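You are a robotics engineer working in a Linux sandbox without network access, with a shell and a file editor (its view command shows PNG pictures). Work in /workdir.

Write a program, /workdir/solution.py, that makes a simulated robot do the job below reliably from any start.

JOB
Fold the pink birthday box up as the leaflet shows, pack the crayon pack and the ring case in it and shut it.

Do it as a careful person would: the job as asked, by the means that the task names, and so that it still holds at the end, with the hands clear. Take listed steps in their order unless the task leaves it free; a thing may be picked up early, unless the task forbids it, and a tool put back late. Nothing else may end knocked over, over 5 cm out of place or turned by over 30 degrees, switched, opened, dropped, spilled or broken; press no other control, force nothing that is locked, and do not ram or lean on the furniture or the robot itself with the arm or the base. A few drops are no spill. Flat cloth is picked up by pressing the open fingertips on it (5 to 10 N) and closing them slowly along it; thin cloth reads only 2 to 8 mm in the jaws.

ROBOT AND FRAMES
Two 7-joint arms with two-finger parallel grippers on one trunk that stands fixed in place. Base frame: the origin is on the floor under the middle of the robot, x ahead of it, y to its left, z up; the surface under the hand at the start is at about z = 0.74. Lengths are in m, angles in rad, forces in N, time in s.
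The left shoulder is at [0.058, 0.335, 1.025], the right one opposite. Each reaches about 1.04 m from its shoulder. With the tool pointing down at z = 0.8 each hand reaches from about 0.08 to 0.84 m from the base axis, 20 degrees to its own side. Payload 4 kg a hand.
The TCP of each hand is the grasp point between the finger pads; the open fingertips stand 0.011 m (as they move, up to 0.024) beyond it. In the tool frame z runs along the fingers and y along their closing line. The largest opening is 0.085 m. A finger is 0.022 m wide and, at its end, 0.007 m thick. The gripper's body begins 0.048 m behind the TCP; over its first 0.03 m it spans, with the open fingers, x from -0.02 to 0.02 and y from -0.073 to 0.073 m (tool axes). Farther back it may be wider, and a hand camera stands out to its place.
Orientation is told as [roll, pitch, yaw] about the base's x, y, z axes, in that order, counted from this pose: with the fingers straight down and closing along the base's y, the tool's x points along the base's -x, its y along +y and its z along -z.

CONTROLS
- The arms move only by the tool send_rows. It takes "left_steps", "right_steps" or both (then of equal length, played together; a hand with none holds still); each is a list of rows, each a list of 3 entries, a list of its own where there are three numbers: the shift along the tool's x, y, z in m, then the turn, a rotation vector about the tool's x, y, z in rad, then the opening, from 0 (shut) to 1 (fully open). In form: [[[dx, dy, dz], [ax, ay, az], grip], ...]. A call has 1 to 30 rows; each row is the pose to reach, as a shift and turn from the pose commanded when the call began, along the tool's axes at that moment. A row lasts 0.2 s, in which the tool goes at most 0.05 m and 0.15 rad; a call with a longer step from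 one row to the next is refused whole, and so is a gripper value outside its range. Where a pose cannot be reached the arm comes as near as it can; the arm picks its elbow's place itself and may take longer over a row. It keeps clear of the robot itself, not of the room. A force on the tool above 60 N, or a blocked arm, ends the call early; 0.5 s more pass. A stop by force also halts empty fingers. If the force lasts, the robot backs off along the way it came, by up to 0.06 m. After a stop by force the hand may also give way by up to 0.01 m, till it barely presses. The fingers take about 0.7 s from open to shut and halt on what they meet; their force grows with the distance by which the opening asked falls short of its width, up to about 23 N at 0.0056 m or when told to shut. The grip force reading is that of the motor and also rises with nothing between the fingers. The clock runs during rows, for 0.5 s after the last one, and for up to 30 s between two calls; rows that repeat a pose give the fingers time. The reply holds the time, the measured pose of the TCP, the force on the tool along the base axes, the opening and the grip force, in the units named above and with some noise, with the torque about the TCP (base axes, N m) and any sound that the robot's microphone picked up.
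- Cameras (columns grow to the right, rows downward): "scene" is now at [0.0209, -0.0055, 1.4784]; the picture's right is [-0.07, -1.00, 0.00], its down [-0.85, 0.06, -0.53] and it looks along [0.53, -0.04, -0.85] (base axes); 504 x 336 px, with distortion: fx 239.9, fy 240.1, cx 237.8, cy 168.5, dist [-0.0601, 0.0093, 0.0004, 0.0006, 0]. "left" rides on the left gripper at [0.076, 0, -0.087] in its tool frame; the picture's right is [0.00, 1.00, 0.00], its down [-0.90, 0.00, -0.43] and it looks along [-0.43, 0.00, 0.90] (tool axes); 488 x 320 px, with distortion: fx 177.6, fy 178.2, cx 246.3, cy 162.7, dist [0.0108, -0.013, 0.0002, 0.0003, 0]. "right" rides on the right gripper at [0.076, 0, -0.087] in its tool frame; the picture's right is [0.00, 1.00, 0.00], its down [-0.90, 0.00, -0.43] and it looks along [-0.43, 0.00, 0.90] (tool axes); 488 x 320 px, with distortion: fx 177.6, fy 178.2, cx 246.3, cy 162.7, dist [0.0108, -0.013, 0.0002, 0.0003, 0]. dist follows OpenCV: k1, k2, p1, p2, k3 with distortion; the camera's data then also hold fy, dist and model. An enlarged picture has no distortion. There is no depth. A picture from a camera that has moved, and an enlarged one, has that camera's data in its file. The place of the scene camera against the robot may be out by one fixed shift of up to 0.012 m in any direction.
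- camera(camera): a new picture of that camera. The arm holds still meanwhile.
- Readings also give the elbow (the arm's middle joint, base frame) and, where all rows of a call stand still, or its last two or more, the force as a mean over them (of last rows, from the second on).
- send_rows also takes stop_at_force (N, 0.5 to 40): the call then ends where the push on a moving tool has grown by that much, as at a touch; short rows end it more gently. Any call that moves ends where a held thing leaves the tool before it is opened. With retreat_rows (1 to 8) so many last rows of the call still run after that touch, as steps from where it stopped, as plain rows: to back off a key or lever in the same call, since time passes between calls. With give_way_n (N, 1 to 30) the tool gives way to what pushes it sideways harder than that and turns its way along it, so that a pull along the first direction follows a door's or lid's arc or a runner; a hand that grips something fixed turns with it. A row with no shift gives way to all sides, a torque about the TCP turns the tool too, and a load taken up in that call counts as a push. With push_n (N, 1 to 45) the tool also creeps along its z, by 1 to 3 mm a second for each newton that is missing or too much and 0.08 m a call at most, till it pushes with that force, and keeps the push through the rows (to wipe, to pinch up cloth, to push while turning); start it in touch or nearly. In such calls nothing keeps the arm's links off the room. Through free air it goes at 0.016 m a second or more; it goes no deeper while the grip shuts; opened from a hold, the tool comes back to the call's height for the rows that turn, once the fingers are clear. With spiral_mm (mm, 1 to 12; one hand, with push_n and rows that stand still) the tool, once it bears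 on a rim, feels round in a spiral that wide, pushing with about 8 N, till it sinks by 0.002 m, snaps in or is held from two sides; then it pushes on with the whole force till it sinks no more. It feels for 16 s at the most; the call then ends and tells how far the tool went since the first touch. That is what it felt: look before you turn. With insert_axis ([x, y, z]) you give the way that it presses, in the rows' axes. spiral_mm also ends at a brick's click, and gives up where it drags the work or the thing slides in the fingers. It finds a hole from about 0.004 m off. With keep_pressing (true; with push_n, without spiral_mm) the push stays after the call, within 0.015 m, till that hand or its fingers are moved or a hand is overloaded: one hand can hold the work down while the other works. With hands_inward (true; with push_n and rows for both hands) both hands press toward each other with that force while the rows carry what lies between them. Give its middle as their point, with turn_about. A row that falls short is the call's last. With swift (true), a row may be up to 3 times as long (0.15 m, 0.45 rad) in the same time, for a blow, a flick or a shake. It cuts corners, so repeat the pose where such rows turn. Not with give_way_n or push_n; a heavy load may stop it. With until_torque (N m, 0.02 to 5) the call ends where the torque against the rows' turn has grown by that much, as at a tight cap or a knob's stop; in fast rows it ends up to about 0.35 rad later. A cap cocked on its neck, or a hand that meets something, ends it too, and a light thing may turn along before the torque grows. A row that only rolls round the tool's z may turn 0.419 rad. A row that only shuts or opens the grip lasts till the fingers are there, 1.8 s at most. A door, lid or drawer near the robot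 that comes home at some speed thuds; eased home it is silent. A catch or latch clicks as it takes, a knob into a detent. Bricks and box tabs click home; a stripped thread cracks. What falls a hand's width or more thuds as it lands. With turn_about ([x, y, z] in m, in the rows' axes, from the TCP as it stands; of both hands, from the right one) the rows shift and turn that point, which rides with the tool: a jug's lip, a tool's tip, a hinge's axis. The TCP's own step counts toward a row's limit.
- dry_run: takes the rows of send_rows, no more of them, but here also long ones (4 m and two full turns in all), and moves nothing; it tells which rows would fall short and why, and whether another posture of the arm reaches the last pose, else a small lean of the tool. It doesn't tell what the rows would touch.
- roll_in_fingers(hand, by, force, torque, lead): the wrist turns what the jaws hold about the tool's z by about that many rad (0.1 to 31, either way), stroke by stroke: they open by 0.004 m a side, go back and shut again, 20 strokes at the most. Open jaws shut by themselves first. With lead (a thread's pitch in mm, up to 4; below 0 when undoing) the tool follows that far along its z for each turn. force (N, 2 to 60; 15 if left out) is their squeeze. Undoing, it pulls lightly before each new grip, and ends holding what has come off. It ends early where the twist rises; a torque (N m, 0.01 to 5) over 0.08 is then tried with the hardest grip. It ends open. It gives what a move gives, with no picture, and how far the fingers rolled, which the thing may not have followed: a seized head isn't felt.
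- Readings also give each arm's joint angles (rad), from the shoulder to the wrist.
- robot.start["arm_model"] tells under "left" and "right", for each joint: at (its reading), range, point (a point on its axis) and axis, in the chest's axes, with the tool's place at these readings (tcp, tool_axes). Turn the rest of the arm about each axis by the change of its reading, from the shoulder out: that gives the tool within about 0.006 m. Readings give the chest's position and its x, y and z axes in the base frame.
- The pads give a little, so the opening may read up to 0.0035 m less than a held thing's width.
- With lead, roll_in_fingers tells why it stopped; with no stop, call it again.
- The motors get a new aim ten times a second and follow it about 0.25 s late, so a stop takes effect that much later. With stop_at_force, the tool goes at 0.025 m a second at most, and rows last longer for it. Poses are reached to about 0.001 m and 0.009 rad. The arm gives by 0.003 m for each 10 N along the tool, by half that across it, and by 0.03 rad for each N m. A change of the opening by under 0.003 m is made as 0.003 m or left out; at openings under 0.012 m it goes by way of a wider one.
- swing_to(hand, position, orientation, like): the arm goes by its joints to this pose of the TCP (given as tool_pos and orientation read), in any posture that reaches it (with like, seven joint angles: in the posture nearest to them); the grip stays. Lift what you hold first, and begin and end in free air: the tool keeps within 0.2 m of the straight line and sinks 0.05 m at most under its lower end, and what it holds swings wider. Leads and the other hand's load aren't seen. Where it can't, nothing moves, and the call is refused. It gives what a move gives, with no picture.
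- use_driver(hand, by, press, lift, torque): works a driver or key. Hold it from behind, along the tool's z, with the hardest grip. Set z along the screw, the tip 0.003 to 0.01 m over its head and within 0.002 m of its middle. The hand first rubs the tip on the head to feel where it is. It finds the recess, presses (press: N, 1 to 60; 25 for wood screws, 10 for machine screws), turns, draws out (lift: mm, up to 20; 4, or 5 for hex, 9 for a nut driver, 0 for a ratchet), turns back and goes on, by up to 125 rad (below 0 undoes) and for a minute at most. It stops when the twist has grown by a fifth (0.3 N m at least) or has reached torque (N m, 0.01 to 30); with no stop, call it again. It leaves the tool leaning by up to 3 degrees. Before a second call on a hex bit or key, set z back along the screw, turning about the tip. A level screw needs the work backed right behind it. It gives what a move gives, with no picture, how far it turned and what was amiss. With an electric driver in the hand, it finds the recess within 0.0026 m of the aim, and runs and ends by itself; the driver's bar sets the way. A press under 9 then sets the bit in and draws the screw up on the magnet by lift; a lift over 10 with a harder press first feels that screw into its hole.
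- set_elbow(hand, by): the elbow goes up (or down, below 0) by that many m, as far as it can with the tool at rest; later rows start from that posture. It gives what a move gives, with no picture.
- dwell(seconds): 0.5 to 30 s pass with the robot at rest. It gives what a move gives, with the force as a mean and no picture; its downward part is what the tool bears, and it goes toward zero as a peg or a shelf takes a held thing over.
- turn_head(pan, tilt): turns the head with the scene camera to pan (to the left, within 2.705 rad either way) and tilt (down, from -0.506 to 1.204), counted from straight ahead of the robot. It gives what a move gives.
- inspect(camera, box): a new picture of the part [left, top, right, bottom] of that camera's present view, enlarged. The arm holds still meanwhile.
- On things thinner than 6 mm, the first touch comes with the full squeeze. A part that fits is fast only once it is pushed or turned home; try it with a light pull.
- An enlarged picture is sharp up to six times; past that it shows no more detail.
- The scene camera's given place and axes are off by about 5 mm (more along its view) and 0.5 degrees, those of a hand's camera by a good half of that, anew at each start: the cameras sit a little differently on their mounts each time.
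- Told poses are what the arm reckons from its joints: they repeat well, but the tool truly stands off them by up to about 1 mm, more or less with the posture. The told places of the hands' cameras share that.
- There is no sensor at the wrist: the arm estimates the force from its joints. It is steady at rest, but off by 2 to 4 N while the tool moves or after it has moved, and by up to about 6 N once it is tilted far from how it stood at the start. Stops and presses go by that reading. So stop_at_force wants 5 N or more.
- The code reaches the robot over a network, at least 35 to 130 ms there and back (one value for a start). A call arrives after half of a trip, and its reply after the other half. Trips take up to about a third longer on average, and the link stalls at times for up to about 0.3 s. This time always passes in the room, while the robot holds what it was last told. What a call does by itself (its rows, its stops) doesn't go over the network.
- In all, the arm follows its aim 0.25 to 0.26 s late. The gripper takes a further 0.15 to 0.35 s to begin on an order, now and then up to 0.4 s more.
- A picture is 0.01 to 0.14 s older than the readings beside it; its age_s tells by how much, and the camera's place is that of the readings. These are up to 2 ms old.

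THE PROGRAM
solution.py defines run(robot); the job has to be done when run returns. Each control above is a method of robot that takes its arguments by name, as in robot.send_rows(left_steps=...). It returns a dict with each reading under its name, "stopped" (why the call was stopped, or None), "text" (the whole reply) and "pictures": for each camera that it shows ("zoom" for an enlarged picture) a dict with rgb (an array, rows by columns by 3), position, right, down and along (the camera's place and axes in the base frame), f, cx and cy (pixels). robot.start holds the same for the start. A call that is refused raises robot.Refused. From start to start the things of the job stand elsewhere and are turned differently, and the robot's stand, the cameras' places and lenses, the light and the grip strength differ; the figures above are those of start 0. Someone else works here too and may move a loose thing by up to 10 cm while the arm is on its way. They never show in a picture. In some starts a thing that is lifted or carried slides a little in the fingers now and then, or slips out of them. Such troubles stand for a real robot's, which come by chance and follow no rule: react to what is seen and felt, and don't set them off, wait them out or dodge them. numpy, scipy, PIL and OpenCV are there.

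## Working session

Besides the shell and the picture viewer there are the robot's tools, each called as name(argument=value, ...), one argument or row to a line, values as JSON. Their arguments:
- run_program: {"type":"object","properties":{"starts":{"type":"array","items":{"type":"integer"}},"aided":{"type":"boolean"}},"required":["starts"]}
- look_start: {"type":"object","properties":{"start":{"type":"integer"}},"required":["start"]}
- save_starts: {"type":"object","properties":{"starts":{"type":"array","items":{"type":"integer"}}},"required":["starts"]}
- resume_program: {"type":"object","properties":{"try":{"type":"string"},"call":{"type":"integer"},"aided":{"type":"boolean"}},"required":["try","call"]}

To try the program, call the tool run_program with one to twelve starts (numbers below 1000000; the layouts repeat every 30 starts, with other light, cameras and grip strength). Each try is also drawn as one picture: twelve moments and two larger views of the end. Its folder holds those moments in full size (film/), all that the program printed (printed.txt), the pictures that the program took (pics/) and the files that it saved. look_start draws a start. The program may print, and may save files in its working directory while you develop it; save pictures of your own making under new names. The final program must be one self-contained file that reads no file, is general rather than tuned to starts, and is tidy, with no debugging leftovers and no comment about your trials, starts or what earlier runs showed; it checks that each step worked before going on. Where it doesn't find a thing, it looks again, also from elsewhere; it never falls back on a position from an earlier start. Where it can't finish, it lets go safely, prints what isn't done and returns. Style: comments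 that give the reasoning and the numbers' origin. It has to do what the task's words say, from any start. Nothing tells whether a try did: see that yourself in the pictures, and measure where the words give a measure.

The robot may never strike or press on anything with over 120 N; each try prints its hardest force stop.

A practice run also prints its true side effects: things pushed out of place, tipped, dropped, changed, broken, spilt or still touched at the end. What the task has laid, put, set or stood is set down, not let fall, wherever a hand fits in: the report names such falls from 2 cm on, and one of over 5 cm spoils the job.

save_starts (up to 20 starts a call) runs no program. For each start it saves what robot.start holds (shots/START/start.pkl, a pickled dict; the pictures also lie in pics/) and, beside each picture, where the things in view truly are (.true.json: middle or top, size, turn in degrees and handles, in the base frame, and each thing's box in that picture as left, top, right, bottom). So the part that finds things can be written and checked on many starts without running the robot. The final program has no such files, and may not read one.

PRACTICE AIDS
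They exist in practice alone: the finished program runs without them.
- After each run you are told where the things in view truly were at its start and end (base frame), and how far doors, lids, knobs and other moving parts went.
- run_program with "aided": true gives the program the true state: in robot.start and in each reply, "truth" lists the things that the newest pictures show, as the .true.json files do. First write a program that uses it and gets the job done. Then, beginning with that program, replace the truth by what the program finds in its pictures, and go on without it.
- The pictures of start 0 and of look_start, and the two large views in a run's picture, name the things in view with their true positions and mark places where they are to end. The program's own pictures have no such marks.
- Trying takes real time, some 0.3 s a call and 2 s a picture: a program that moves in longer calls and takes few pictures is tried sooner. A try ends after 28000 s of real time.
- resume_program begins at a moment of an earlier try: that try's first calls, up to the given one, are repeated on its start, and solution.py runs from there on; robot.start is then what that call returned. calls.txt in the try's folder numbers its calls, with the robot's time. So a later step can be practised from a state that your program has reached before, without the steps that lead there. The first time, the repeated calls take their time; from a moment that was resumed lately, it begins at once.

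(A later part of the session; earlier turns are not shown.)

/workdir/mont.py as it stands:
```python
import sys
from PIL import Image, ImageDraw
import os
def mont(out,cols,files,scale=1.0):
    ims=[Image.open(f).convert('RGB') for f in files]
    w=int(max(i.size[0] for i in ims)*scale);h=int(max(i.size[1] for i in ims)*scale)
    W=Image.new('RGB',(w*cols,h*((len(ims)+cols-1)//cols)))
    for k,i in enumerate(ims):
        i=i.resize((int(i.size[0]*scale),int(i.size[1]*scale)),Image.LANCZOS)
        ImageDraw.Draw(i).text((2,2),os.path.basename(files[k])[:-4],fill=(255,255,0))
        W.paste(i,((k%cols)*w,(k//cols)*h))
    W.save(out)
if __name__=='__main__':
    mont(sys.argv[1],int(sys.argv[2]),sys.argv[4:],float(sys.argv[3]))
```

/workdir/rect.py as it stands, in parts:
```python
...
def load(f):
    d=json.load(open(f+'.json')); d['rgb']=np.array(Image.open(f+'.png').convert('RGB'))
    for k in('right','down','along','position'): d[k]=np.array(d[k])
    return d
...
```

```bash
cd /workdir; cut -c1-170 runs/020_start21/printed.txt | head -64; echo; cut -c1-170 runs/026_start21/printed.txt | head -50
```

```text
[436.  11. 740.] -81.17362904577209
7 bite l e[0.4 0.5 9.6] F[-3.7 -1.8 22.1] r e[ 3.8 -0.1  0.6] F[5.9 0.1 3.3] 
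8 lift l e[0.4 0.5 9.6] F[-3.9 -1.9 22.2] r e[ 5.4 -0.2 -0.3] F[8.2 1.1 1.4] rs=37
10 bent l e[0.2 0.5 9.6] F[-3.8 -1.8 22. ] r e[ 2.  -0.3  4.5] F[ 5.1 -1.8 11.9] rbe=-35 rfe=-35 rs=149
11 rel l e[0.3 0.5 9.6] F[-3.7 -1.8 22.1] r e[ 0.5 -0.5  0.2] F[-1.4 -0.8 -0.4] rbe=-14 rfe=-14 rs=85
[437.  12. 740.] -81.17362904577209
15 bite l e[-4.8 -0.7  0.6] F[-7.2 -1.8  5.2] r e[-0.5  0.8  9.6] F[ 2.3 -2.8 19.7] rbe=-14 rfe=-14 rs=85
16 lift l e[-5.6 -0.7 -0.5] F[-9.4 -1.3  3.2] r e[-0.5  0.8  9.6] F[ 2.6 -2.9 19.9] ls=37 rbe=-14 rfe=-14 rs=85
18 bent l e[-0.5 -0.3  3.7] F[-4.7 -1.6 10.1] r e[-0.3  0.9  9.6] F[ 2.4 -2.8 19.9] lbe=-46 lfe=-46 ls=151 rbe=-14 rfe=-14 rs=85
19 rel l e[-0.7 -0.6 -0.1] F[-1.5 -0.2  0.8] r e[-0.4  0.9  9.6] F[ 2.3 -2.9 20.1] lbe=-20 lfe=-20 ls=86 rbe=-14 rfe=-14 rs=85
[437.  11. 740.] -81.17362904577209
22 ear l e[ 0.3 -0.3  0.1] F[ 0.2 -2.4  0.9] r e[2.9 5.  9.1] F[ 4.8 -0.  18.2] lbe=-20 lfe=158 ls=78 rbe=-14 rfe=-14 rs=85
23 rel l e[-0.3 -0.3  0.9] F[ 0.3 -0.7  0.7] r e[2.7 5.  9.1] F[ 4.9 -0.  18.5] lbe=-20 lfe=90 ls=77 rbe=-14 rfe=-14 rs=85
26 ear l e[ 0.2 -0.6  0.2] F[-0.6 -0.3  1.3] r e[2.2 4.8 9.1] F[ 4.2 -0.2 18.6] lbe=156 lfe=90 ls=77 rbe=-14 rfe=-14 rs=85
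27 rel l e[0.3 0.1 0.1] F[-1.   0.6  0. ] r e[2.1 4.8 9.1] F[ 4.  -0.2 18.5] lbe=89 lfe=90 ls=76 rbe=-14 rfe=-14 rs=85
[440.   9. 740.] -79.38034472384487
STOP 30 stopped in row 1 (left hand): the held thing left the tool; the commanded pose is now the 
33 ear l e[ 1.3  0.7 10. ] F[-1.7  0.3  5.1] r e[-0.1 -0.1  0.4] F[-1.3  0.8  1.1] lbe=89 lfe=89 ls=76 rbe=-14 rfe=154 rs=76
34 rel l e[ 1.4  0.7 10. ] F[-1.6  0.4  5.2] r e[0.7 0.  0.5] F[-0.6 -0.1  0.2] lbe=89 lfe=89 ls=76 rbe=-14 rfe=88 rs=76
37 ear l e[1.4 0.2 9.9] F[-1.7 -0.3  5.3] r e[-0.2 -0.1 -0.4] F[-2.   0.8  0.7] lbe=89 lfe=89 ls=76 rbe=160 rfe=88 rs=75
38 rel l e[1.4 0.2 9.9] F[-1.6 -0.3  5.5] r e[ 0.1 -0.1  0.5] F[-0.3  0.5 -0.9] lbe=89 lfe=89 ls=76 rbe=91 rfe=88 rs=75
[444.  14. 740.] -79.78913230892209
40  l e[0.4 0.  9.3] F[-0.7 -1.   0.7] r e[0.5 0.1 0.4] F[-1.4  0.3 -0.2] lbe=89 lfe=89 ls=76 rbe=91 rfe=88 rs=75
43 bite l e[ 1.6  0.5 14. ] F[-2.  -1.3 10.4] r e[-0.1 -4.8  0.7] F[-0.7 -7.   5.9] lbe=75 lfe=89 ls=77 rbe=91 rfe=88 rs=75
44 up l e[ 1.7  3.1 13.9] F[-1.9  0.6 10.2] r e[-0.1  0.3 -0.7] F[-1.1 -0.1  0. ] lbe=75 lfe=89 ls=77 rbe=91 rfe=88 rs=75
45 pinch l e[ 1.7  3.1 13.9] F[-1.9  0.6 10.1] r e[-0.2 -0.2  0.3] F[-1.4  0.9  0.4] lbe=75 lfe=89 ls=77 rbe=91 rfe=88 rs=75
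0.0
46 raised l e[ 1.7  3.1 13.9] F[-1.7  0.5 10. ] r e[ 0.2 -0.4 -0.2] F[-0.4 -1.8  0.1] lbe=75 lfe=89 ls=77 rbe=91 rfe=88 rs=75
47 held l e[ 1.8  3.  13.9] F[-1.7  0.6 10.1] r e[ 0.1 -0.4  0.1] F[-0.4 -1.8  0.1] lbe=75 lfe=89 ls=77 rbe=91 rfe=88 rs=75
48 open l e[ 1.8  3.  13.9] F[-1.6  0.6 10. ] r e[ 0.4 -0.  -0.6] F[-1.2 -1.4  0.5] lbe=75 lfe=89 ls=77 rbe=91 rfe=88 rs=75
49 45 l e[ 1.8  3.  13.9] F[-1.9  0.4 10.3] r e[-0.5 -0.3 -0.4] F[-0.4  0.6  1.4] lbe=75 lfe=89 ls=77 rbe=91 rfe=88 rs=75
50 65 l e[ 1.8  3.  13.9] F[-1.9  0.4 10.4] r e[0.5 0.3 0.1] F[-0.5 -0.7  2.1] lbe=75 lfe=89 ls=77 rbe=91 rfe=88 rs=75
51 85 l e[ 1.8  3.  13.9] F[-1.6  0.5 10.2] r e[ 0.1  0.5 -0.6] F[-1. -0.  1.] lbe=75 lfe=89 ls=77 rbe=91 rfe=88 rs=75
52 100 l e[ 1.8  3.  13.9] F[-1.7  0.6 10.1] r e[ 0.2 -0.   0.3] F[-0.3  0.8  1.8] lbe=75 lfe=89 ls=77 rbe=91 rfe=88 rs=75
53 115 l e[ 1.8  3.  13.9] F[-1.7  0.5 10.2] r e[-0.  -0.3 -0.8] F[0.1 1.3 1.1] lbe=75 lfe=89 ls=77 rbe=91 rfe=88 rs=75
54 held l e[ 1.9  2.9 13.9] F[-1.6  0.5 10.1] r e[-0.1 -0.2 -0.3] F[0.1 1.3 1. ] lbe=75 lfe=89 ls=77 rbe=91 rfe=88 rs=75
56 rel l e[ 1.9  2.9 13.9] F[-1.7  0.4 10.1] r e[ 0.3 -0.4 -0.1] F[-0.2  2.5  1.1] lbe=75 lfe=89 ls=77 rbe=91 rfe=88 rs=75
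[456.  16. 740.] -79.44481856705121
57 behind l e[ 1.9  2.8 13.9] F[-1.4  0.5 10.1] r e[ 0.1 -0.1  0.1] F[-0.1  0.5  2.1] lbe=75 lfe=89 ls=77 rbe=91 rfe=88 rs=75 [ 0.1  0.8 -0.5  2.  -0.2  0.2 -1.9] [ 1.3  
58 (50, 65, 26) l e[ 1.9  2.8 13.9] F[-1.6  0.4 10.3] r e[-0.3  0.2 -0.7] F[ 0.7 -0.1  2.1] lbe=75 lfe=89 ls=77 rbe=91 rfe=88 rs=75
59 (70, 70, 26) l e[ 1.9  2.8 13.9] F[-1.3  0.6 10. ] r e[ 0.8  0.5 -0.2] F[0.2 0.4 1.5] lbe=75 lfe=89 ls=77 rbe=91 rfe=88 rs=75
60 (85, 80, 26) l e[ 1.9  2.8 13.9] F[-1.5  0.4 10.2] r e[-0.  -0.1 -0. ] F[ 0.4 -0.1  2.4] lbe=75 lfe=89 ls=77 rbe=91 rfe=88 rs=75
61 (90, 90, 30) l e[ 1.9  2.8 13.9] F[-1.4  0.5 10.2] r e[0.2 0.4 0.5] F[0.  0.  1.7] lbe=75 lfe=89 ls=77 rbe=91 rfe=88 rs=75
63 180 l e[ 2.   2.8 13.9] F[-1.4  0.5 10.1] r e[0.7 0.3 0.3] F[-0.2  0.  -0.6] lbe=75 lfe=89 ls=77 rbe=91 rfe=88 rs=75
   w 0.0317 []
64 195 l e[ 2.   2.8 13.9] F[-1.4  0.5 10.1] r e[-0.2 -0.2  0.3] F[0.1 0.3 0.9] lbe=75 lfe=89 ls=77 rbe=91 rfe=88 rs=75
   w 0.0317 []
65 210 l e[ 2.   2.8 13.9] F[-1.5  0.4 10.1] r e[-0.2  0.4  0. ] F[-0.9 -0.8  1.3] lbe=75 lfe=89 ls=77 rbe=91 rfe=88 rs=75
   w 0.0317 []
66 225 l e[ 2.   2.8 13.9] F[-1.5  0.4 10.2] r e[ 0.5 -0.3 -0.3] F[-0.8  1.2  1.1] lbe=75 lfe=89 ls=77 rbe=91 rfe=88 rs=75
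   w 0.0277 []
67 240 l e[ 2.   2.8 13.9] F[-1.4  0.5 10.2] r e[-0.1  0.3 -0.5] F[-0.2  1.4  1. ] lbe=75 lfe=89 ls=77 rbe=91 rfe=88 rs=75
   w 0.0215 []
68 255 l e[ 2.   2.8 13.9] F[-1.4  0.4 10.2] r e[-0.4  0.3 -0.1] F[-0.7  1.5  0.5] lbe=75 lfe=89 ls=77 rbe=91 rfe=88 rs=75
   w 0.0155 []
69 268 l e[ 2.   2.8 13.9] F[-1.5  0.4 10.2] r e[-0.2  0.2  0.2] F[0.3 1.  1.3] lbe=75 lfe=89 ls=77 rbe=91 rfe=88 rs=75
   w 0.0096 []
70 270 l e[ 2.   2.8 13.9] F[-1.5  0.4 10.2] r e[-0.4 -0.2 -0.4] F[-0.   1.   2.2] lbe=75 lfe=89 ls=77 rbe=91 rfe=88 rs=75
   w 0.0 []
72 rel l e[ 1.9  2.7 13.9] F[-1.4  0.4 10. ] r e[0.2 0.6 0.2] F[-1.1  0.5  0. ] lbe=75 lfe=89 ls=77 rbe=91 rfe=88 rs=75
[456.  15. 740.] -79.44481856705121

[447.  15. 740.] -79.03480331486207
79 press l e[ 0.5  0.7 11.2] F[-3.6 -3.9 33.7] r e[-0.3  0.7  1.5] F[1.4 1.5 4.7] fw=90 iw=120 lbe=89 lfe=90 ls=88 rbe=91 rfe=90 rs=88 wt=59
33.7
80 (6, 0) l e[0.6 1.7 9.6] F[-3.3 -2.3 28.6] r e[ 0.1  1.1 -0.4] F[1.2 2.3 1.7] fw=90 iw=102 lbe=89 lfe=90 ls=89 rbe=91 rfe=90 rs=89 wt=78
0.0096 10.1
  ! 81 heard click, click
81 (9.3, 0) l e[0.7 2.  9.1] F[-2.  -2.3 26.9] r e[ 0.1  0.9 -0.6] F[0.9 1.9 0.3] fw=90 iw=100 lbe=89 lfe=90 ls=89 rbe=91 rfe=90 rs=89 wt=80
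0.0096 2.9
82 off l e[ 0.3  0.3 -0.7] F[-0.5 -0.5  0.7] r e[-0.   0.9  1.5] F[0.4 1.4 6.8] fw=90 iw=101 lbe=89 lfe=90 ls=89 rbe=91 rfe=90 rs=89 wt=80
83 pulled l e[ 0.2  0.3 -0.1] F[-0.1 -1.1  0.3] r e[-0.5  2.7  1.7] F[0.6 3.8 6.8] fw=90 iw=101 lbe=89 lfe=90 ls=89 rbe=91 rfe=90 rs=89 wt=80 [ 0.4  0.4 -0.1  1.9  0.1  0
[340.  -6. 740.] -79.5
88 bite l e[0.4 0.4 9.3] F[-5.1 -5.1 20.7] r e[5.4 0.3 1. ] F[6.2 0.1 3.6] iw=101 lbe=89 lfe=90 ls=89 rbe=91 rfe=90 rs=89
89 lift l e[0.4 0.4 9.3] F[-5.2 -5.  20.6] r e[ 6.6  0.4 -0.4] F[7.8 0.6 1.5] iw=101 lbe=89 lfe=90 ls=89 rbe=91 rfe=90 rlw=36 rs=89
91 bent l e[0.5 0.5 9.3] F[-5.  -4.8 20.4] r e[-0.6  0.3  1.4] F[ 0.5 -1.5  4.7] iw=101 lbe=89 lfe=90 ls=89 rbe=91 rfe=90 rlw=170 rs=89
92 rel l e[0.5 0.6 9.3] F[-4.9 -4.8 20.4] r e[0.3 0.8 0.4] F[ 0.4 -0.1 -0.2] iw=101 lbe=89 lfe=90 ls=89 rbe=91 rlw=99 rs=89 wt=78
[340.  -6. 740.] -79.5
96 bite l e[-4.7 -0.1  0.4] F[-7.3 -2.4  6.3] r e[0.  0.6 9.5] F[ 3.3 -6.1 17.7] iw=101 lbe=89 ls=89 rbe=91 rfe=90 rlw=99 rs=89 wt=78
97 lift l e[-6.8  0.6 -1.6] F[-9.1 -0.3  2.4] r e[0.2 0.9 9.4] F[ 3.5 -5.9 17.4] iw=101 lbe=89 lfe=90 llw=34 ls=89 rbe=91 rfe=90 rlw=99 rs=89
99 bent l e[ 0.9 -0.2  0.9] F[ 0.2 -0.3  5. ] r e[0.2 1.  9.4] F[ 3.3 -5.6 17.3] iw=101 lbe=89 lfe=90 llw=171 ls=89 rbe=91 rfe=90 rlw=99 rs=89
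100 rel l e[-0.1 -0.4 -0.8] F[-0.1 -1.5 -0.1] r e[0.2 1.1 9.4] F[ 3.2 -5.6 17.4] iw=101 lbe=89 llw=100 ls=89 rbe=91 rfe=90 rlw=99 rs=89 wt=78
[341.  -6. 740.] -79.72666935837071
104 bite l e[1.3 0.  9.6] F[-3.4 -6.  20.8] r e[1.7 5.1 1.6] F[ 0.4  9.5 -0.6] iw=101 lbe=89 lfe=90 llw=100 ls=89 rbe=91 rlw=99 rs=89 wt=78
105 lift l e[ 1.5 -0.1  9.6] F[-2.8 -5.9 20.7] r e[2.4 4.  2.2] F[0.7 6.8 0.7] iw=101 lbe=89 lfe=90 llw=100 ls=89 lf=41 rbe=91 rlw=99 rs=89 wt=78
107 bent l e[1.5 0.1 9.6] F[-2.5 -5.5 20.5] r e[-0.1  0.6  1.5] F[-0.  -1.2  3.6] iw=101 lbe=89 lfe=90 llw=100 ls=89 lf=24 rbe=91 rlw=99 rs=89 wt=78
108 rel l e[1.5 0.1 9.6] F[-2.5 -5.5 20.4] r e[-0.3  0.3  0.8] F[ 0.4 -0.7 -1.3] iw=101 lbe=89 lfe=90 llw=100 ls=89 lf=24 rbe=91 rlw=99 rs=89 wt=78
[339.  -4. 740.] -80.47997813422586
110  l e[ 0.4  0.6 -0.7] F[ 0.1 -1.3  1.8] r e[ 0.1  0.7 -1.2] F[-0.9 -0.6 -0.5] iw=101 lbe=89 lfe=90 llw=100 ls=89 rbe=91 rfe=90 rlw=99 rs=89 wt=78 [ 0.3  0.4 -0.2  1.9 
```

```bash
cd /workdir; cat > solution.py <<'E'
import time
def run(robot):
    t=time.time()
    for i in range(3):
        robot.send_rows(left_steps=[[[0,0,-0.001*k*(1 if i%2 else -1)],[0,0,0],1] for k in range(30)])
    a=time.time()
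    robot.inspect(camera='scene',box=[100,100,300,250])
    print(round(t%10000,1),round(a-t,1),round(time.time()-a,1))
E
```

```text
(no output)
```

run_program(
  starts=[1,2,3,4,5,6],
)

```text
start 1: the program ran to its end; ended at 20 s after 4 calls; force stops 0; side effects: none; picture: runs/038_start1/film.png
truly, at the start (base frame, m): pink birthday box middle [0.494, -0.073, 0.742], turned -122.0 degrees; crayon pack middle [0.425, -0.277, 0.748], turned 34.0 degrees; pink birthday box inside top [0.495, -0.074, 0.743], turned -122.0 degrees; ring case middle [0.4, 0.224, 0.753], turned 172.0 degrees; pink birthday box left front ear middle [0.472, 0.067, 0.742], turned to -0.0 degrees (shut 90.0, open 0.0); pink birthday box left side middle [0.55, 0.018, 0.742], turned to -0.0 degrees (shut 90.0, open 0.0); pink birthday box right back ear middle [0.515, -0.213, 0.742], turned to -0.0 degrees (shut 90.0, open 0.0); pink birthday box left back ear middle [0.628, -0.031, 0.742], turned to -0.0 degrees (shut 90.0, open 0.0); pink birthday box front wall middle [0.415, -0.024, 0.742], turned to -0.1 degrees (shut 90.0, open 0.0); pink birthday box wall top middle [0.391, -0.009, 0.742], turned to -0.0 degrees (shut 90.0, open 0.0); pink birthday box right side middle [0.437, -0.164, 0.742], turned to -0.0 degrees (shut 90.0, open 0.0); pink birthday box inner wall middle [0.367, 0.006, 0.742], turned to 0.0 degrees (shut 90.0, open 0.0); pink birthday box right lid wing middle [0.598, -0.251, 0.742], turned to -0.0 degrees (shut 90.0, open 0.0); pink birthday box back wall middle [0.572, -0.122, 0.742], turned to -0.0 degrees (shut 90.0, open 0.0); pink birthday box lid middle [0.646, -0.168, 0.742], turned to 0.1 degrees (shut 90.0, open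 0.0); pink birthday box right front ear middle [0.359, -0.115, 0.742], turned to -0.0 degrees (shut 90.0, open 0.0)
truly, at the end (base frame, m): pink birthday box middle [0.494, -0.073, 0.742], turned -122.0 degrees; crayon pack middle [0.425, -0.277, 0.748], turned 34.0 degrees; pink birthday box inside top [0.495, -0.074, 0.743], turned -122.0 degrees; ring case middle [0.4, 0.224, 0.753], turned 172.0 degrees; pink birthday box left front ear middle [0.472, 0.067, 0.742], turned to -0.0 degrees (shut 90.0, open 0.0); pink birthday box left side middle [0.55, 0.018, 0.742], turned to -0.0 degrees (shut 90.0, open 0.0); pink birthday box left back ear middle [0.628, -0.031, 0.742], turned to -0.0 degrees (shut 90.0, open 0.0); pink birthday box front wall middle [0.415, -0.024, 0.742], turned to -0.1 degrees (shut 90.0, open 0.0); pink birthday box wall top middle [0.391, -0.009, 0.742], turned to -0.0 degrees (shut 90.0, open 0.0); pink birthday box inner wall middle [0.367, 0.006, 0.742], turned to 0.0 degrees (shut 90.0, open 0.0); pink birthday box right back ear middle [0.515, -0.213, 0.742], turned to -0.0 degrees (shut 90.0, open 0.0); pink birthday box right side middle [0.437, -0.164, 0.742], turned to -0.0 degrees (shut 90.0, open 0.0); pink birthday box right lid wing middle [0.598, -0.251, 0.742], turned to -0.0 degrees (shut 90.0, open 0.0); pink birthday box back wall middle [0.572, -0.122, 0.742], turned to -0.0 degrees (shut 90.0, open 0.0); pink birthday box left lid wing middle [0.699, -0.088, 0.742], turned to -0.0 degrees (shut 90.0, open 0.0); pink birthday box lid middle [0.646, -0.168, 0.742], turned to 0.1 degrees (shut 90.0, open 0.0)
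truly, parts that move: pink birthday box left front ear turns from 90 (shut) to 0 (open) degrees: -0 at the start, -0 to -0 on the way, -0 at the end; pink birthday box left side turns from 90 (shut) to 0 (open) degrees: -0 at the start, -0 to -0 on the way, -0 at the end; pink birthday box right back ear turns from 90 (shut) to 0 (open) degrees: -0 at the start, -0 to -0 on the way, -0 at the end; pink birthday box left back ear turns from 90 (shut) to 0 (open) degrees: -0 at the start, -0 to -0 on the way, -0 at the end; pink birthday box front wall turns from 90 (shut) to 0 (open) degrees: -0.1 at the start, -0.1 to -0.1 on the way, -0.1 at the end; pink birthday box wall top turns from 90 (shut) to 0 (open) degrees: -0 at the start, -0 to -0 on the way, -0 at the end; pink birthday box right side turns from 90 (shut) to 0 (open) degrees: -0 at the start, -0 to -0 on the way, -0 at the end; pink birthday box inner wall turns from 90 (shut) to 0 (open) degrees: 0 at the start, 0 to 0 on the way, 0 at the end
2536.8 18.9 1.5

start 2: the program ran to its end; ended at 20 s after 4 calls; force stops 0; side effects: none; picture: runs/038_start2/film.png
truly, at the start (base frame, m): pink birthday box middle [0.524, -0.005, 0.741], turned -149.0 degrees; crayon pack middle [0.375, -0.144, 0.748], turned -175.0 degrees; pink birthday box inside top [0.525, -0.006, 0.743], turned -149.0 degrees; ring case middle [0.745, 0.146, 0.753], turned -127.0 degrees; pink birthday box left front ear middle [0.569, 0.13, 0.741], turned to -0.0 degrees (shut 90.0, open 0.0); pink birthday box inner wall middle [0.448, 0.124, 0.741], turned to -0.0 degrees (shut 90.0, open 0.0); pink birthday box wall top middle [0.462, 0.099, 0.741], turned to -0.0 degrees (shut 90.0, open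 0.0); pink birthday box front wall middle [0.477, 0.075, 0.741], turned to -0.0 degrees (shut 90.0, open 0.0); pink birthday box right lid wing middle [0.535, -0.21, 0.741], turned to 0.0 degrees (shut 90.0, open 0.0); pink birthday box right back ear middle [0.479, -0.138, 0.741], turned to 0.0 degrees (shut 90.0, open 0.0); pink birthday box left side middle [0.616, 0.05, 0.741], turned to -0.0 degrees (shut 90.0, open 0.0); pink birthday box lid middle [0.616, -0.159, 0.741], turned to -0.0 degrees (shut 90.0, open 0.0); pink birthday box back wall middle [0.572, -0.084, 0.741], turned to -0.0 degrees (shut 90.0, open 0.0); pink birthday box lid flap middle [0.658, -0.229, 0.741], turned to 0.0 degrees (shut 90.0, open 0.0); pink birthday box right side middle [0.432, -0.06, 0.741], turned to -0.0 degrees (shut 90.0, open 0.0); pink birthday box right front ear middle [0.385, 0.02, 0.741], turned to -0.0 degrees (shut 90.0, open 0.0)
truly, at the end (base frame, m): pink birthday box middle [0.524, -0.005, 0.741], turned -149.0 degrees; crayon pack middle [0.375, -0.144, 0.748], turned -175.0 degrees; pink birthday box inside top [0.525, -0.006, 0.743], turned -149.0 degrees; ring case middle [0.745, 0.146, 0.753], turned -127.0 degrees; pink birthday box left front ear middle [0.569, 0.13, 0.741], turned to -0.0 degrees (shut 90.0, open 0.0); pink birthday box inner wall middle [0.448, 0.124, 0.741], turned to -0.0 degrees (shut 90.0, open 0.0); pink birthday box wall top middle [0.462, 0.099, 0.741], turned to -0.0 degrees (shut 90.0, open 0.0); pink birthday box front wall middle [0.477, 0.075, 0.741], turned to -0.0 degrees (shut 90.0, open 0.0); pink birthday box left side middle [0.616, 0.05, 0.741], turned to -0.0 degrees (shut 90.0, open 0.0); pink birthday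 box right lid wing middle [0.535, -0.21, 0.741], turned to 0.0 degrees (shut 90.0, open 0.0); pink birthday box right back ear middle [0.479, -0.138, 0.741], turned to 0.0 degrees (shut 90.0, open 0.0); pink birthday box right front ear middle [0.385, 0.02, 0.741], turned to -0.0 degrees (shut 90.0, open 0.0); pink birthday box lid middle [0.616, -0.159, 0.741], turned to -0.0 degrees (shut 90.0, open 0.0); pink birthday box back wall middle [0.572, -0.084, 0.741], turned to -0.0 degrees (shut 90.0, open 0.0); pink birthday box lid flap middle [0.658, -0.229, 0.741], turned to 0.0 degrees (shut 90.0, open 0.0); pink birthday box right side middle [0.432, -0.06, 0.741], turned to -0.0 degrees (shut 90.0, open 0.0)
truly, parts that move: pink birthday box left front ear turns from 90 (shut) to 0 (open) degrees: -0 at the start, -0 to -0 on the way, -0 at the end; pink birthday box inner wall turns from 90 (shut) to 0 (open) degrees: -0 at the start, -0 to -0 on the way, -0 at the end; pink birthday box wall top turns from 90 (shut) to 0 (open) degrees: -0 at the start, -0 to -0 on the way, -0 at the end; pink birthday box front wall turns from 90 (shut) to 0 (open) degrees: -0 at the start, -0 to -0 on the way, -0 at the end; pink birthday box right lid wing turns from 90 (shut) to 0 (open) degrees: 0 at the start, 0 to 0 on the way, 0 at the end; pink birthday box right back ear turns from 90 (shut) to 0 (open) degrees: 0 at the start, 0 to 0 on the way, 0 at the end; pink birthday box left side turns from 90 (shut) to 0 (open) degrees: -0 at the start, -0 to -0 on the way, -0 at the end; pink birthday box lid turns from 90 (shut) to 0 (open) degrees: -0 at the start, -0 to -0 on the way, -0 at the end
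2568.1 16.3 1.4

start 3: the program ran to its end; ended at 20 s after 4 calls; force stops 0; side effects: none; picture: runs/038_start3/film.png
truly, at the start (base frame, m): pink birthday box middle [0.486, -0.108, 0.741], turned -126.0 degrees; crayon pack middle [0.583, -0.314, 0.751], turned -54.0 degrees; pink birthday box inside top [0.488, -0.109, 0.743], turned -126.0 degrees; ring case middle [0.697, 0.009, 0.753], turned 78.0 degrees; pink birthday box left front ear middle [0.474, 0.033, 0.741], turned to 0.0 degrees (shut 90.0, open 0.0); pink birthday box right lid wing middle [0.578, -0.292, 0.741], turned to -0.0 degrees (shut 90.0, open 0.0); pink birthday box left side middle [0.549, -0.021, 0.741], turned to -0.0 degrees (shut 90.0, open 0.0); pink birthday box right back ear middle [0.498, -0.248, 0.742], turned to 0.0 degrees (shut 90.0, open 0.0); pink birthday box left back ear middle [0.623, -0.075, 0.741], turned to 0.0 degrees (shut 90.0, open 0.0); pink birthday box front wall middle [0.412, -0.054, 0.741], turned to 0.0 degrees (shut 90.0, open 0.0); pink birthday box wall top middle [0.388, -0.037, 0.741], turned to 0.0 degrees (shut 90.0, open 0.0); pink birthday box lid flap middle [0.699, -0.261, 0.741], turned to 0.0 degrees (shut 90.0, open 0.0); pink birthday box inner wall middle [0.365, -0.02, 0.741], turned to 0.0 degrees (shut 90.0, open 0.0); pink birthday box lid middle [0.632, -0.212, 0.741], turned to 0.0 degrees (shut 90.0, open 0.0); pink birthday box back wall middle [0.561, -0.162, 0.741], turned to -0.0 degrees (shut 90.0, open 0.0); pink birthday box left lid wing middle [0.69, -0.136, 0.741], turned to 0.0 degrees (shut 90.0, open 0.0)
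truly, at the end (base frame, m): pink birthday box middle [0.486, -0.108, 0.741], turned -126.0 degrees; crayon pack middle [0.583, -0.314, 0.751], turned -54.0 degrees; pink birthday box inside top [0.488, -0.109, 0.743], turned -126.0 degrees; ring case middle [0.697, 0.009, 0.753], turned 78.0 degrees; pink birthday box left front ear middle [0.474, 0.033, 0.741], turned to 0.0 degrees (shut 90.0, open 0.0); pink birthday box left side middle [0.549, -0.021, 0.741], turned to -0.0 degrees (shut 90.0, open 0.0); pink birthday box right lid wing middle [0.578, -0.292, 0.741], turned to -0.0 degrees (shut 90.0, open 0.0); pink birthday box left back ear middle [0.623, -0.075, 0.741], turned to 0.0 degrees (shut 90.0, open 0.0); pink birthday box front wall middle [0.412, -0.054, 0.741], turned to 0.0 degrees (shut 90.0, open 0.0); pink birthday box wall top middle [0.388, -0.037, 0.741], turned to 0.0 degrees (shut 90.0, open 0.0); pink birthday box inner wall middle [0.365, -0.02, 0.741], turned to 0.0 degrees (shut 90.0, open 0.0); pink birthday box right back ear middle [0.498, -0.248, 0.742], turned to 0.0 degrees (shut 90.0, open 0.0); pink birthday box lid flap middle [0.699, -0.261, 0.741], turned to 0.0 degrees (shut 90.0, open 0.0); pink birthday box back wall middle [0.561, -0.162, 0.741], turned to -0.0 degrees (shut 90.0, open 0.0); pink birthday box lid middle [0.632, -0.212, 0.741], turned to 0.0 degrees (shut 90.0, open 0.0); pink birthday box left lid wing middle [0.69, -0.136, 0.741], turned to 0.0 degrees (shut 90.0, open 0.0)
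truly, parts that move: pink birthday box left front ear turns from 90 (shut) to 0 (open) degrees: 0 at the start, 0 to 0 on the way, 0 at the end; pink birthday box right lid wing turns from 90 (shut) to 0 (open) degrees: -0 at the start, -0 to -0 on the way, -0 at the end; pink birthday box left side turns from 90 (shut) to 0 (open) degrees: -0 at the start, -0 to -0 on the way, -0 at the end; pink birthday box right back ear turns from 90 (shut) to 0 (open) degrees: 0 at the start, 0 to 0 on the way, 0 at the end; pink birthday box left back ear turns from 90 (shut) to 0 (open) degrees: 0 at the start, 0 to 0 on the way, 0 at the end; pink birthday box front wall turns from 90 (shut) to 0 (open) degrees: 0 at the start, 0 to 0 on the way, 0 at the end; pink birthday box wall top turns from 90 (shut) to 0 (open) degrees: 0 at the start, 0 to 0 on the way, 0 at the end; pink birthday box lid flap turns from 90 (shut) to 0 (open) degrees: 0 at the start, 0 to 0 on the way, 0 at the end
2538.8 17.8 1.6

start 4: the program ran to its end; ended at 20 s after 4 calls; force stops 0; side effects: none; picture: runs/038_start4/film.png
truly, at the start (base frame, m): pink birthday box middle [0.428, 0.048, 0.741], turned -62.0 degrees; crayon pack middle [0.527, -0.171, 0.748], turned -114.0 degrees; pink birthday box inside top [0.43, 0.049, 0.743], turned -62.0 degrees; ring case middle [0.525, 0.324, 0.753], turned 1.0 degrees; pink birthday box right side middle [0.479, -0.046, 0.741], turned to -0.0 degrees (shut 90.0, open 0.0); pink birthday box right back ear middle [0.559, -0.003, 0.741], turned to 0.0 degrees (shut 90.0, open 0.0); pink birthday box right front ear middle [0.397, -0.09, 0.741], turned to -0.0 degrees (shut 90.0, open 0.0); pink birthday box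 right lid wing middle [0.634, 0.05, 0.741], turned to 0.0 degrees (shut 90.0, open 0.0); pink birthday box left back ear middle [0.458, 0.186, 0.741], turned to 0.0 degrees (shut 90.0, open 0.0); pink birthday box left lid wing middle [0.543, 0.219, 0.741], turned to 0.0 degrees (shut 90.0, open 0.0); pink birthday box back wall middle [0.509, 0.092, 0.741], turned to -0.0 degrees (shut 90.0, open 0.0); pink birthday box front wall middle [0.347, 0.004, 0.741], turned to -0.0 degrees (shut 90.0, open 0.0); pink birthday box wall top middle [0.321, -0.009, 0.741], turned to -0.0 degrees (shut 90.0, open 0.0); pink birthday box left side middle [0.377, 0.142, 0.741], turned to -0.0 degrees (shut 90.0, open 0.0); pink birthday box inner wall middle [0.296, -0.023, 0.741], turned to -0.0 degrees (shut 90.0, open 0.0); pink birthday box lid middle [0.586, 0.133, 0.741], turned to -0.0 degrees (shut 90.0, open 0.0)
truly, at the end (base frame, m): pink birthday box middle [0.428, 0.048, 0.741], turned -62.0 degrees; crayon pack middle [0.527, -0.171, 0.748], turned -114.0 degrees; pink birthday box inside top [0.43, 0.049, 0.743], turned -62.0 degrees; ring case middle [0.525, 0.324, 0.753], turned 1.0 degrees; pink birthday box right side middle [0.479, -0.046, 0.741], turned to -0.0 degrees (shut 90.0, open 0.0); pink birthday box right back ear middle [0.559, -0.003, 0.741], turned to 0.0 degrees (shut 90.0, open 0.0); pink birthday box right front ear middle [0.397, -0.09, 0.741], turned to -0.0 degrees (shut 90.0, open 0.0); pink birthday box left back ear middle [0.458, 0.186, 0.741], turned to 0.0 degrees (shut 90.0, open 0.0); pink birthday box left lid wing middle [0.543, 0.219, 0.741], turned to 0.0 degrees (shut 90.0, open 0.0); pink birthday box left side middle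 [0.377, 0.142, 0.741], turned to -0.0 degrees (shut 90.0, open 0.0); pink birthday box right lid wing middle [0.634, 0.05, 0.741], turned to 0.0 degrees (shut 90.0, open 0.0); pink birthday box back wall middle [0.509, 0.092, 0.741], turned to -0.0 degrees (shut 90.0, open 0.0); pink birthday box lid middle [0.586, 0.133, 0.741], turned to -0.0 degrees (shut 90.0, open 0.0); pink birthday box front wall middle [0.347, 0.004, 0.741], turned to -0.0 degrees (shut 90.0, open 0.0); pink birthday box wall top middle [0.321, -0.009, 0.741], turned to -0.0 degrees (shut 90.0, open 0.0); pink birthday box lid flap middle [0.659, 0.172, 0.741], turned to 0.0 degrees (shut 90.0, open 0.0)
truly, parts that move: pink birthday box right side turns from 90 (shut) to 0 (open) degrees: -0 at the start, -0 to -0 on the way, -0 at the end; pink birthday box right back ear turns from 90 (shut) to 0 (open) degrees: 0 at the start, 0 to 0 on the way, 0 at the end; pink birthday box right front ear turns from 90 (shut) to 0 (open) degrees: -0 at the start, -0 to -0 on the way, -0 at the end; pink birthday box right lid wing turns from 90 (shut) to 0 (open) degrees: 0 at the start, 0 to 0 on the way, 0 at the end; pink birthday box left back ear turns from 90 (shut) to 0 (open) degrees: 0 at the start, 0 to 0 on the way, 0 at the end; pink birthday box left lid wing turns from 90 (shut) to 0 (open) degrees: 0 at the start, 0 to 0 on the way, 0 at the end; pink birthday box back wall turns from 90 (shut) to 0 (open) degrees: -0 at the start, -0 to -0 on the way, -0 at the end; pink birthday box front wall turns from 90 (shut) to 0 (open) degrees: -0 at the start, -0 to -0 on the way, -0 at the end
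2569.7 15.2 1.2

start 5: the program ran to its end; ended at 20 s after 4 calls; force stops 0; side effects: none; picture: runs/038_start5/film.png
truly, at the start (base frame, m): pink birthday box middle [0.44, -0.054, 0.741], turned -68.0 degrees; crayon pack middle [0.525, -0.266, 0.748], turned -120.0 degrees; pink birthday box inside top [0.442, -0.053, 0.743], turned -68.0 degrees; ring case middle [0.602, 0.186, 0.753], turned -164.0 degrees; pink birthday box right side middle [0.481, -0.153, 0.741], turned to -0.0 degrees (shut 90.0, open 0.0); pink birthday box left lid wing middle [0.573, 0.104, 0.741], turned to 0.0 degrees (shut 90.0, open 0.0); pink birthday box left back ear middle [0.485, 0.08, 0.741], turned to 0.0 degrees (shut 90.0, open 0.0); pink birthday box right back ear middle [0.566, -0.118, 0.741], turned to 0.0 degrees (shut 90.0, open 0.0); pink birthday box right front ear middle [0.395, -0.188, 0.741], turned to -0.0 degrees (shut 90.0, open 0.0); pink birthday box left side middle [0.4, 0.046, 0.741], turned to -0.0 degrees (shut 90.0, open 0.0); pink birthday box lid middle [0.606, 0.014, 0.741], turned to -0.0 degrees (shut 90.0, open 0.0); pink birthday box right lid wing middle [0.645, -0.073, 0.741], turned to 0.0 degrees (shut 90.0, open 0.0); pink birthday box back wall middle [0.526, -0.019, 0.741], turned to -0.0 degrees (shut 90.0, open 0.0); pink birthday box lid flap middle [0.683, 0.045, 0.741], turned to 0.0 degrees (shut 90.0, open 0.0); pink birthday box front wall middle [0.355, -0.089, 0.741], turned to -0.0 degrees (shut 90.0, open 0.0); pink birthday box left front ear middle [0.314, 0.01, 0.741], turned to -0.0 degrees (shut 90.0, open 0.0)
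truly, at the end (base frame, m): pink birthday box middle [0.44, -0.054, 0.741], turned -68.0 degrees; crayon pack middle [0.525, -0.266, 0.748], turned -120.0 degrees; pink birthday box inside top [0.442, -0.053, 0.743], turned -68.0 degrees; ring case middle [0.602, 0.186, 0.753], turned -164.0 degrees; pink birthday box left lid wing middle [0.573, 0.104, 0.741], turned to 0.0 degrees (shut 90.0, open 0.0); pink birthday box left back ear middle [0.485, 0.08, 0.741], turned to 0.0 degrees (shut 90.0, open 0.0); pink birthday box right side middle [0.481, -0.153, 0.741], turned to -0.0 degrees (shut 90.0, open 0.0); pink birthday box right back ear middle [0.566, -0.118, 0.741], turned to 0.0 degrees (shut 90.0, open 0.0); pink birthday box right front ear middle [0.395, -0.188, 0.741], turned to -0.0 degrees (shut 90.0, open 0.0); pink birthday box left side middle [0.4, 0.046, 0.741], turned to -0.0 degrees (shut 90.0, open 0.0); pink birthday box lid middle [0.606, 0.014, 0.741], turned to -0.0 degrees (shut 90.0, open 0.0); pink birthday box back wall middle [0.526, -0.019, 0.741], turned to -0.0 degrees (shut 90.0, open 0.0); pink birthday box lid flap middle [0.683, 0.045, 0.741], turned to 0.0 degrees (shut 90.0, open 0.0); pink birthday box right lid wing middle [0.645, -0.073, 0.741], turned to 0.0 degrees (shut 90.0, open 0.0); pink birthday box left front ear middle [0.314, 0.01, 0.741], turned to -0.0 degrees (shut 90.0, open 0.0); screen frame middle [0.65, 0.445, 0.748], turned -10.0 degrees
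truly, parts that move: pink birthday box right side turns from 90 (shut) to 0 (open) degrees: -0 at the start, -0 to -0 on the way, -0 at the end; pink birthday box left lid wing turns from 90 (shut) to 0 (open) degrees: 0 at the start, 0 to 0 on the way, 0 at the end; pink birthday box left back ear turns from 90 (shut) to 0 (open) degrees: 0 at the start, 0 to 0 on the way, 0 at the end; pink birthday box right back ear turns from 90 (shut) to 0 (open) degrees: 0 at the start, 0 to 0 on the way, 0 at the end; pink birthday box right front ear turns from 90 (shut) to 0 (open) degrees: -0 at the start, -0 to -0 on the way, -0 at the end; pink birthday box left side turns from 90 (shut) to 0 (open) degrees: -0 at the start, -0 to -0 on the way, -0 at the end; pink birthday box lid turns from 90 (shut) to 0 (open) degrees: -0 at the start, -0 to -0 on the way, -0 at the end; pink birthday box right lid wing turns from 90 (shut) to 0 (open) degrees: 0 at the start, 0 to 0 on the way, 0 at the end
2538.6 16.4 1.4

start 6: the program ran to its end; ended at 20 s after 4 calls; force stops 0; side effects: none; picture: runs/038_start6/film.png
truly, at the start (base frame, m): pink birthday box middle [0.44, -0.036, 0.741], turned -54.0 degrees; crayon pack middle [0.387, -0.228, 0.748], turned -59.0 degrees; pink birthday box inside top [0.442, -0.035, 0.743], turned -54.0 degrees; ring case middle [0.456, 0.19, 0.753], turned -143.0 degrees; pink birthday box left lid wing middle [0.532, 0.149, 0.741], turned to 0.0 degrees (shut 90.0, open 0.0); pink birthday box left back ear middle [0.452, 0.105, 0.741], turned to 0.0 degrees (shut 90.0, open 0.0); pink birthday box lid middle [0.586, 0.069, 0.741], turned to -0.0 degrees (shut 90.0, open 0.0); pink birthday box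 back wall middle [0.515, 0.018, 0.741], turned to -0.0 degrees (shut 90.0, open 0.0); pink birthday box lid flap middle [0.652, 0.117, 0.741], turned to 0.0 degrees (shut 90.0, open 0.0); pink birthday box left side middle [0.378, 0.051, 0.741], turned to -0.0 degrees (shut 90.0, open 0.0); pink birthday box right lid wing middle [0.644, -0.007, 0.741], turned to 0.0 degrees (shut 90.0, open 0.0); pink birthday box right front ear middle [0.428, -0.177, 0.741], turned to -0.0 degrees (shut 90.0, open 0.0); pink birthday box right back ear middle [0.577, -0.069, 0.741], turned to 0.0 degrees (shut 90.0, open 0.0); pink birthday box right side middle [0.503, -0.123, 0.741], turned to -0.0 degrees (shut 90.0, open 0.0); pink birthday box left front ear middle [0.303, -0.003, 0.741], turned to -0.0 degrees (shut 90.0, open 0.0); pink birthday box front wall middle [0.365, -0.09, 0.741], turned to -0.0 degrees (shut 90.0, open 0.0)
truly, at the end (base frame, m): pink birthday box middle [0.44, -0.036, 0.741], turned -54.0 degrees; crayon pack middle [0.387, -0.228, 0.748], turned -59.0 degrees; pink birthday box inside top [0.442, -0.035, 0.743], turned -54.0 degrees; ring case middle [0.456, 0.19, 0.753], turned -143.0 degrees; pink birthday box left lid wing middle [0.532, 0.149, 0.741], turned to 0.0 degrees (shut 90.0, open 0.0); pink birthday box left back ear middle [0.452, 0.105, 0.741], turned to 0.0 degrees (shut 90.0, open 0.0); pink birthday box lid middle [0.586, 0.069, 0.741], turned to -0.0 degrees (shut 90.0, open 0.0); pink birthday box back wall middle [0.515, 0.018, 0.741], turned to -0.0 degrees (shut 90.0, open 0.0); pink birthday box lid flap middle [0.652, 0.117, 0.741], turned to 0.0 degrees (shut 90.0, open 0.0); pink birthday box left side middle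 [0.378, 0.051, 0.741], turned to -0.0 degrees (shut 90.0, open 0.0); pink birthday box right lid wing middle [0.644, -0.007, 0.741], turned to 0.0 degrees (shut 90.0, open 0.0); pink birthday box right back ear middle [0.577, -0.069, 0.741], turned to 0.0 degrees (shut 90.0, open 0.0); pink birthday box right front ear middle [0.428, -0.177, 0.741], turned to -0.0 degrees (shut 90.0, open 0.0); pink birthday box right side middle [0.503, -0.123, 0.741], turned to -0.0 degrees (shut 90.0, open 0.0); pink birthday box left front ear middle [0.303, -0.003, 0.741], turned to -0.0 degrees (shut 90.0, open 0.0); pink birthday box front wall middle [0.365, -0.09, 0.741], turned to -0.0 degrees (shut 90.0, open 0.0)
truly, parts that move: pink birthday box left lid wing turns from 90 (shut) to 0 (open) degrees: 0 at the start, 0 to 0 on the way, 0 at the end; pink birthday box left back ear turns from 90 (shut) to 0 (open) degrees: 0 at the start, 0 to 0 on the way, 0 at the end; pink birthday box lid turns from 90 (shut) to 0 (open) degrees: -0 at the start, -0 to -0 on the way, -0 at the end; pink birthday box back wall turns from 90 (shut) to 0 (open) degrees: -0 at the start, -0 to -0 on the way, -0 at the end; pink birthday box lid flap turns from 90 (shut) to 0 (open) degrees: 0 at the start, 0 to 0 on the way, 0 at the end; pink birthday box left side turns from 90 (shut) to 0 (open) degrees: -0 at the start, -0 to -0 on the way, -0 at the end; pink birthday box right lid wing turns from 90 (shut) to 0 (open) degrees: 0 at the start, 0 to 0 on the way, 0 at the end; pink birthday box right front ear turns from 90 (shut) to 0 (open) degrees: -0 at the start, -0 to -0 on the way, -0 at the end
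2539.0 19.1 1.3
```

```bash
cd /workdir; cat runs/037_start21/pics/220_zoom.json; echo; cat runs/038_start1/pics/*zoom.json; echo; cat shots/1/pics/000_scene.json; echo; python - <<'E'
import pickle
d=pickle.load(open('/workdir/shots/1/start.pkl','rb'))
print(d.keys()); print({k:(v if k!='rgb' else v.shape) for k,v in d['pictures']['left'].items()}); print(d['text'][:600])
E
python mont.py v/m.png 3 1.2 shots/{1,10,20}/pics/000_{scene,left,right}.png
```

```text
{"position": [0.0198, -0.0, 1.4773], "right": [-0.0001, -1.0, 0.0], "down": [-0.8569, 0.0001, -0.5154], "along": [0.5154, 0.0, -0.8569], "f": 1353.5, "cx": 245.5, "cy": 147.5, "age_s": 0.043}
{"position": [0.0222, -0.0103, 1.4804], "right": [-0.1307, -0.9914, 0.0], "down": [-0.8281, 0.1091, -0.5498], "along": [0.5451, -0.0718, -0.8353], "f": 635.2, "cx": 336.4, "cy": 151.4, "age_s": 0.033}
{"position": [0.0222, -0.0103, 1.4804], "right": [-0.1303, -0.9915, 0.0], "down": [-0.8282, 0.1088, -0.5498], "along": [0.5451, -0.0716, -0.8353], "f": 292.2, "cx": 237.8, "cy": 168.5, "fy": 292.5, "dist": [-0.0601, 0.0093, 0.0004, 0.0006, 0], "model": "radial", "age_s": 0.035}
dict_keys(['stopped', 'text', 't', 'left_tool_pos', 'left_orientation', 'left_contact_force', 'left_torque', 'left_width', 'left_gripper_force', 'left_joint angles', 'left_elbow', 'right_tool_pos', 'right_orientation', 'right_contact_force', 'right_torque', 'right_width', 'right_gripper_force', 'right_joint angles', 'right_elbow', 'chest position', 'chest axes', 'head pan, tilt', 'pictures', 'arm_model'])
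{'position': array([0.453 , 0.1231, 1.1126]), 'right': array([-3.2e-03,  1.0e+00, -2.0e-04]), 'down': array([0.9014, 0.0029, 0.4331]), 'along': array([ 0.4331,  0.0012, -0.9014]), 'f': 177.6, 'cx': 246.3, 'cy': 162.7, 'fy': 178.2, 'dist': array([ 0.0108, -0.013 ,  0.0002,  0.0003,  0.    ]), 'model': 'radial', 'age_s': 0.05, 'rgb': (320, 488, 3)}
t: 0.0
left_tool_pos: [0.5298, 0.1224, 1.0257]
left_orientation: [0.0, 0.0, 0.004]
left_contact_force: [0.0, 0.0, 0.0]
left_torque: [0.0, 0.0, 0.0]
left_width: 0.0853
left_gripper_force: 0.1
left_joint angles: [0.072, 0.586, -0.635, 1.229, 0.339, 1.429, 2.47]
left_elbow: [0.2891, 0.32, 1.3769]
right_tool_pos: [0.4867, -0.2411, 1.0753]
right_orientation: [0.002, 0.0, 0.0]
right_contact_force: [0.0, 0.0, 0.0]
right_torque: [0.0, 0.0, 0.0]
right_width: 0.0853
right_gripper_force: 0.1
right_joint angles: [-0.494, 0.541, -1.197, 1.381, 0.499, 1.548, 2.482]
right_elbow: [0.2419, -0.439, 1.3891]
ches
```

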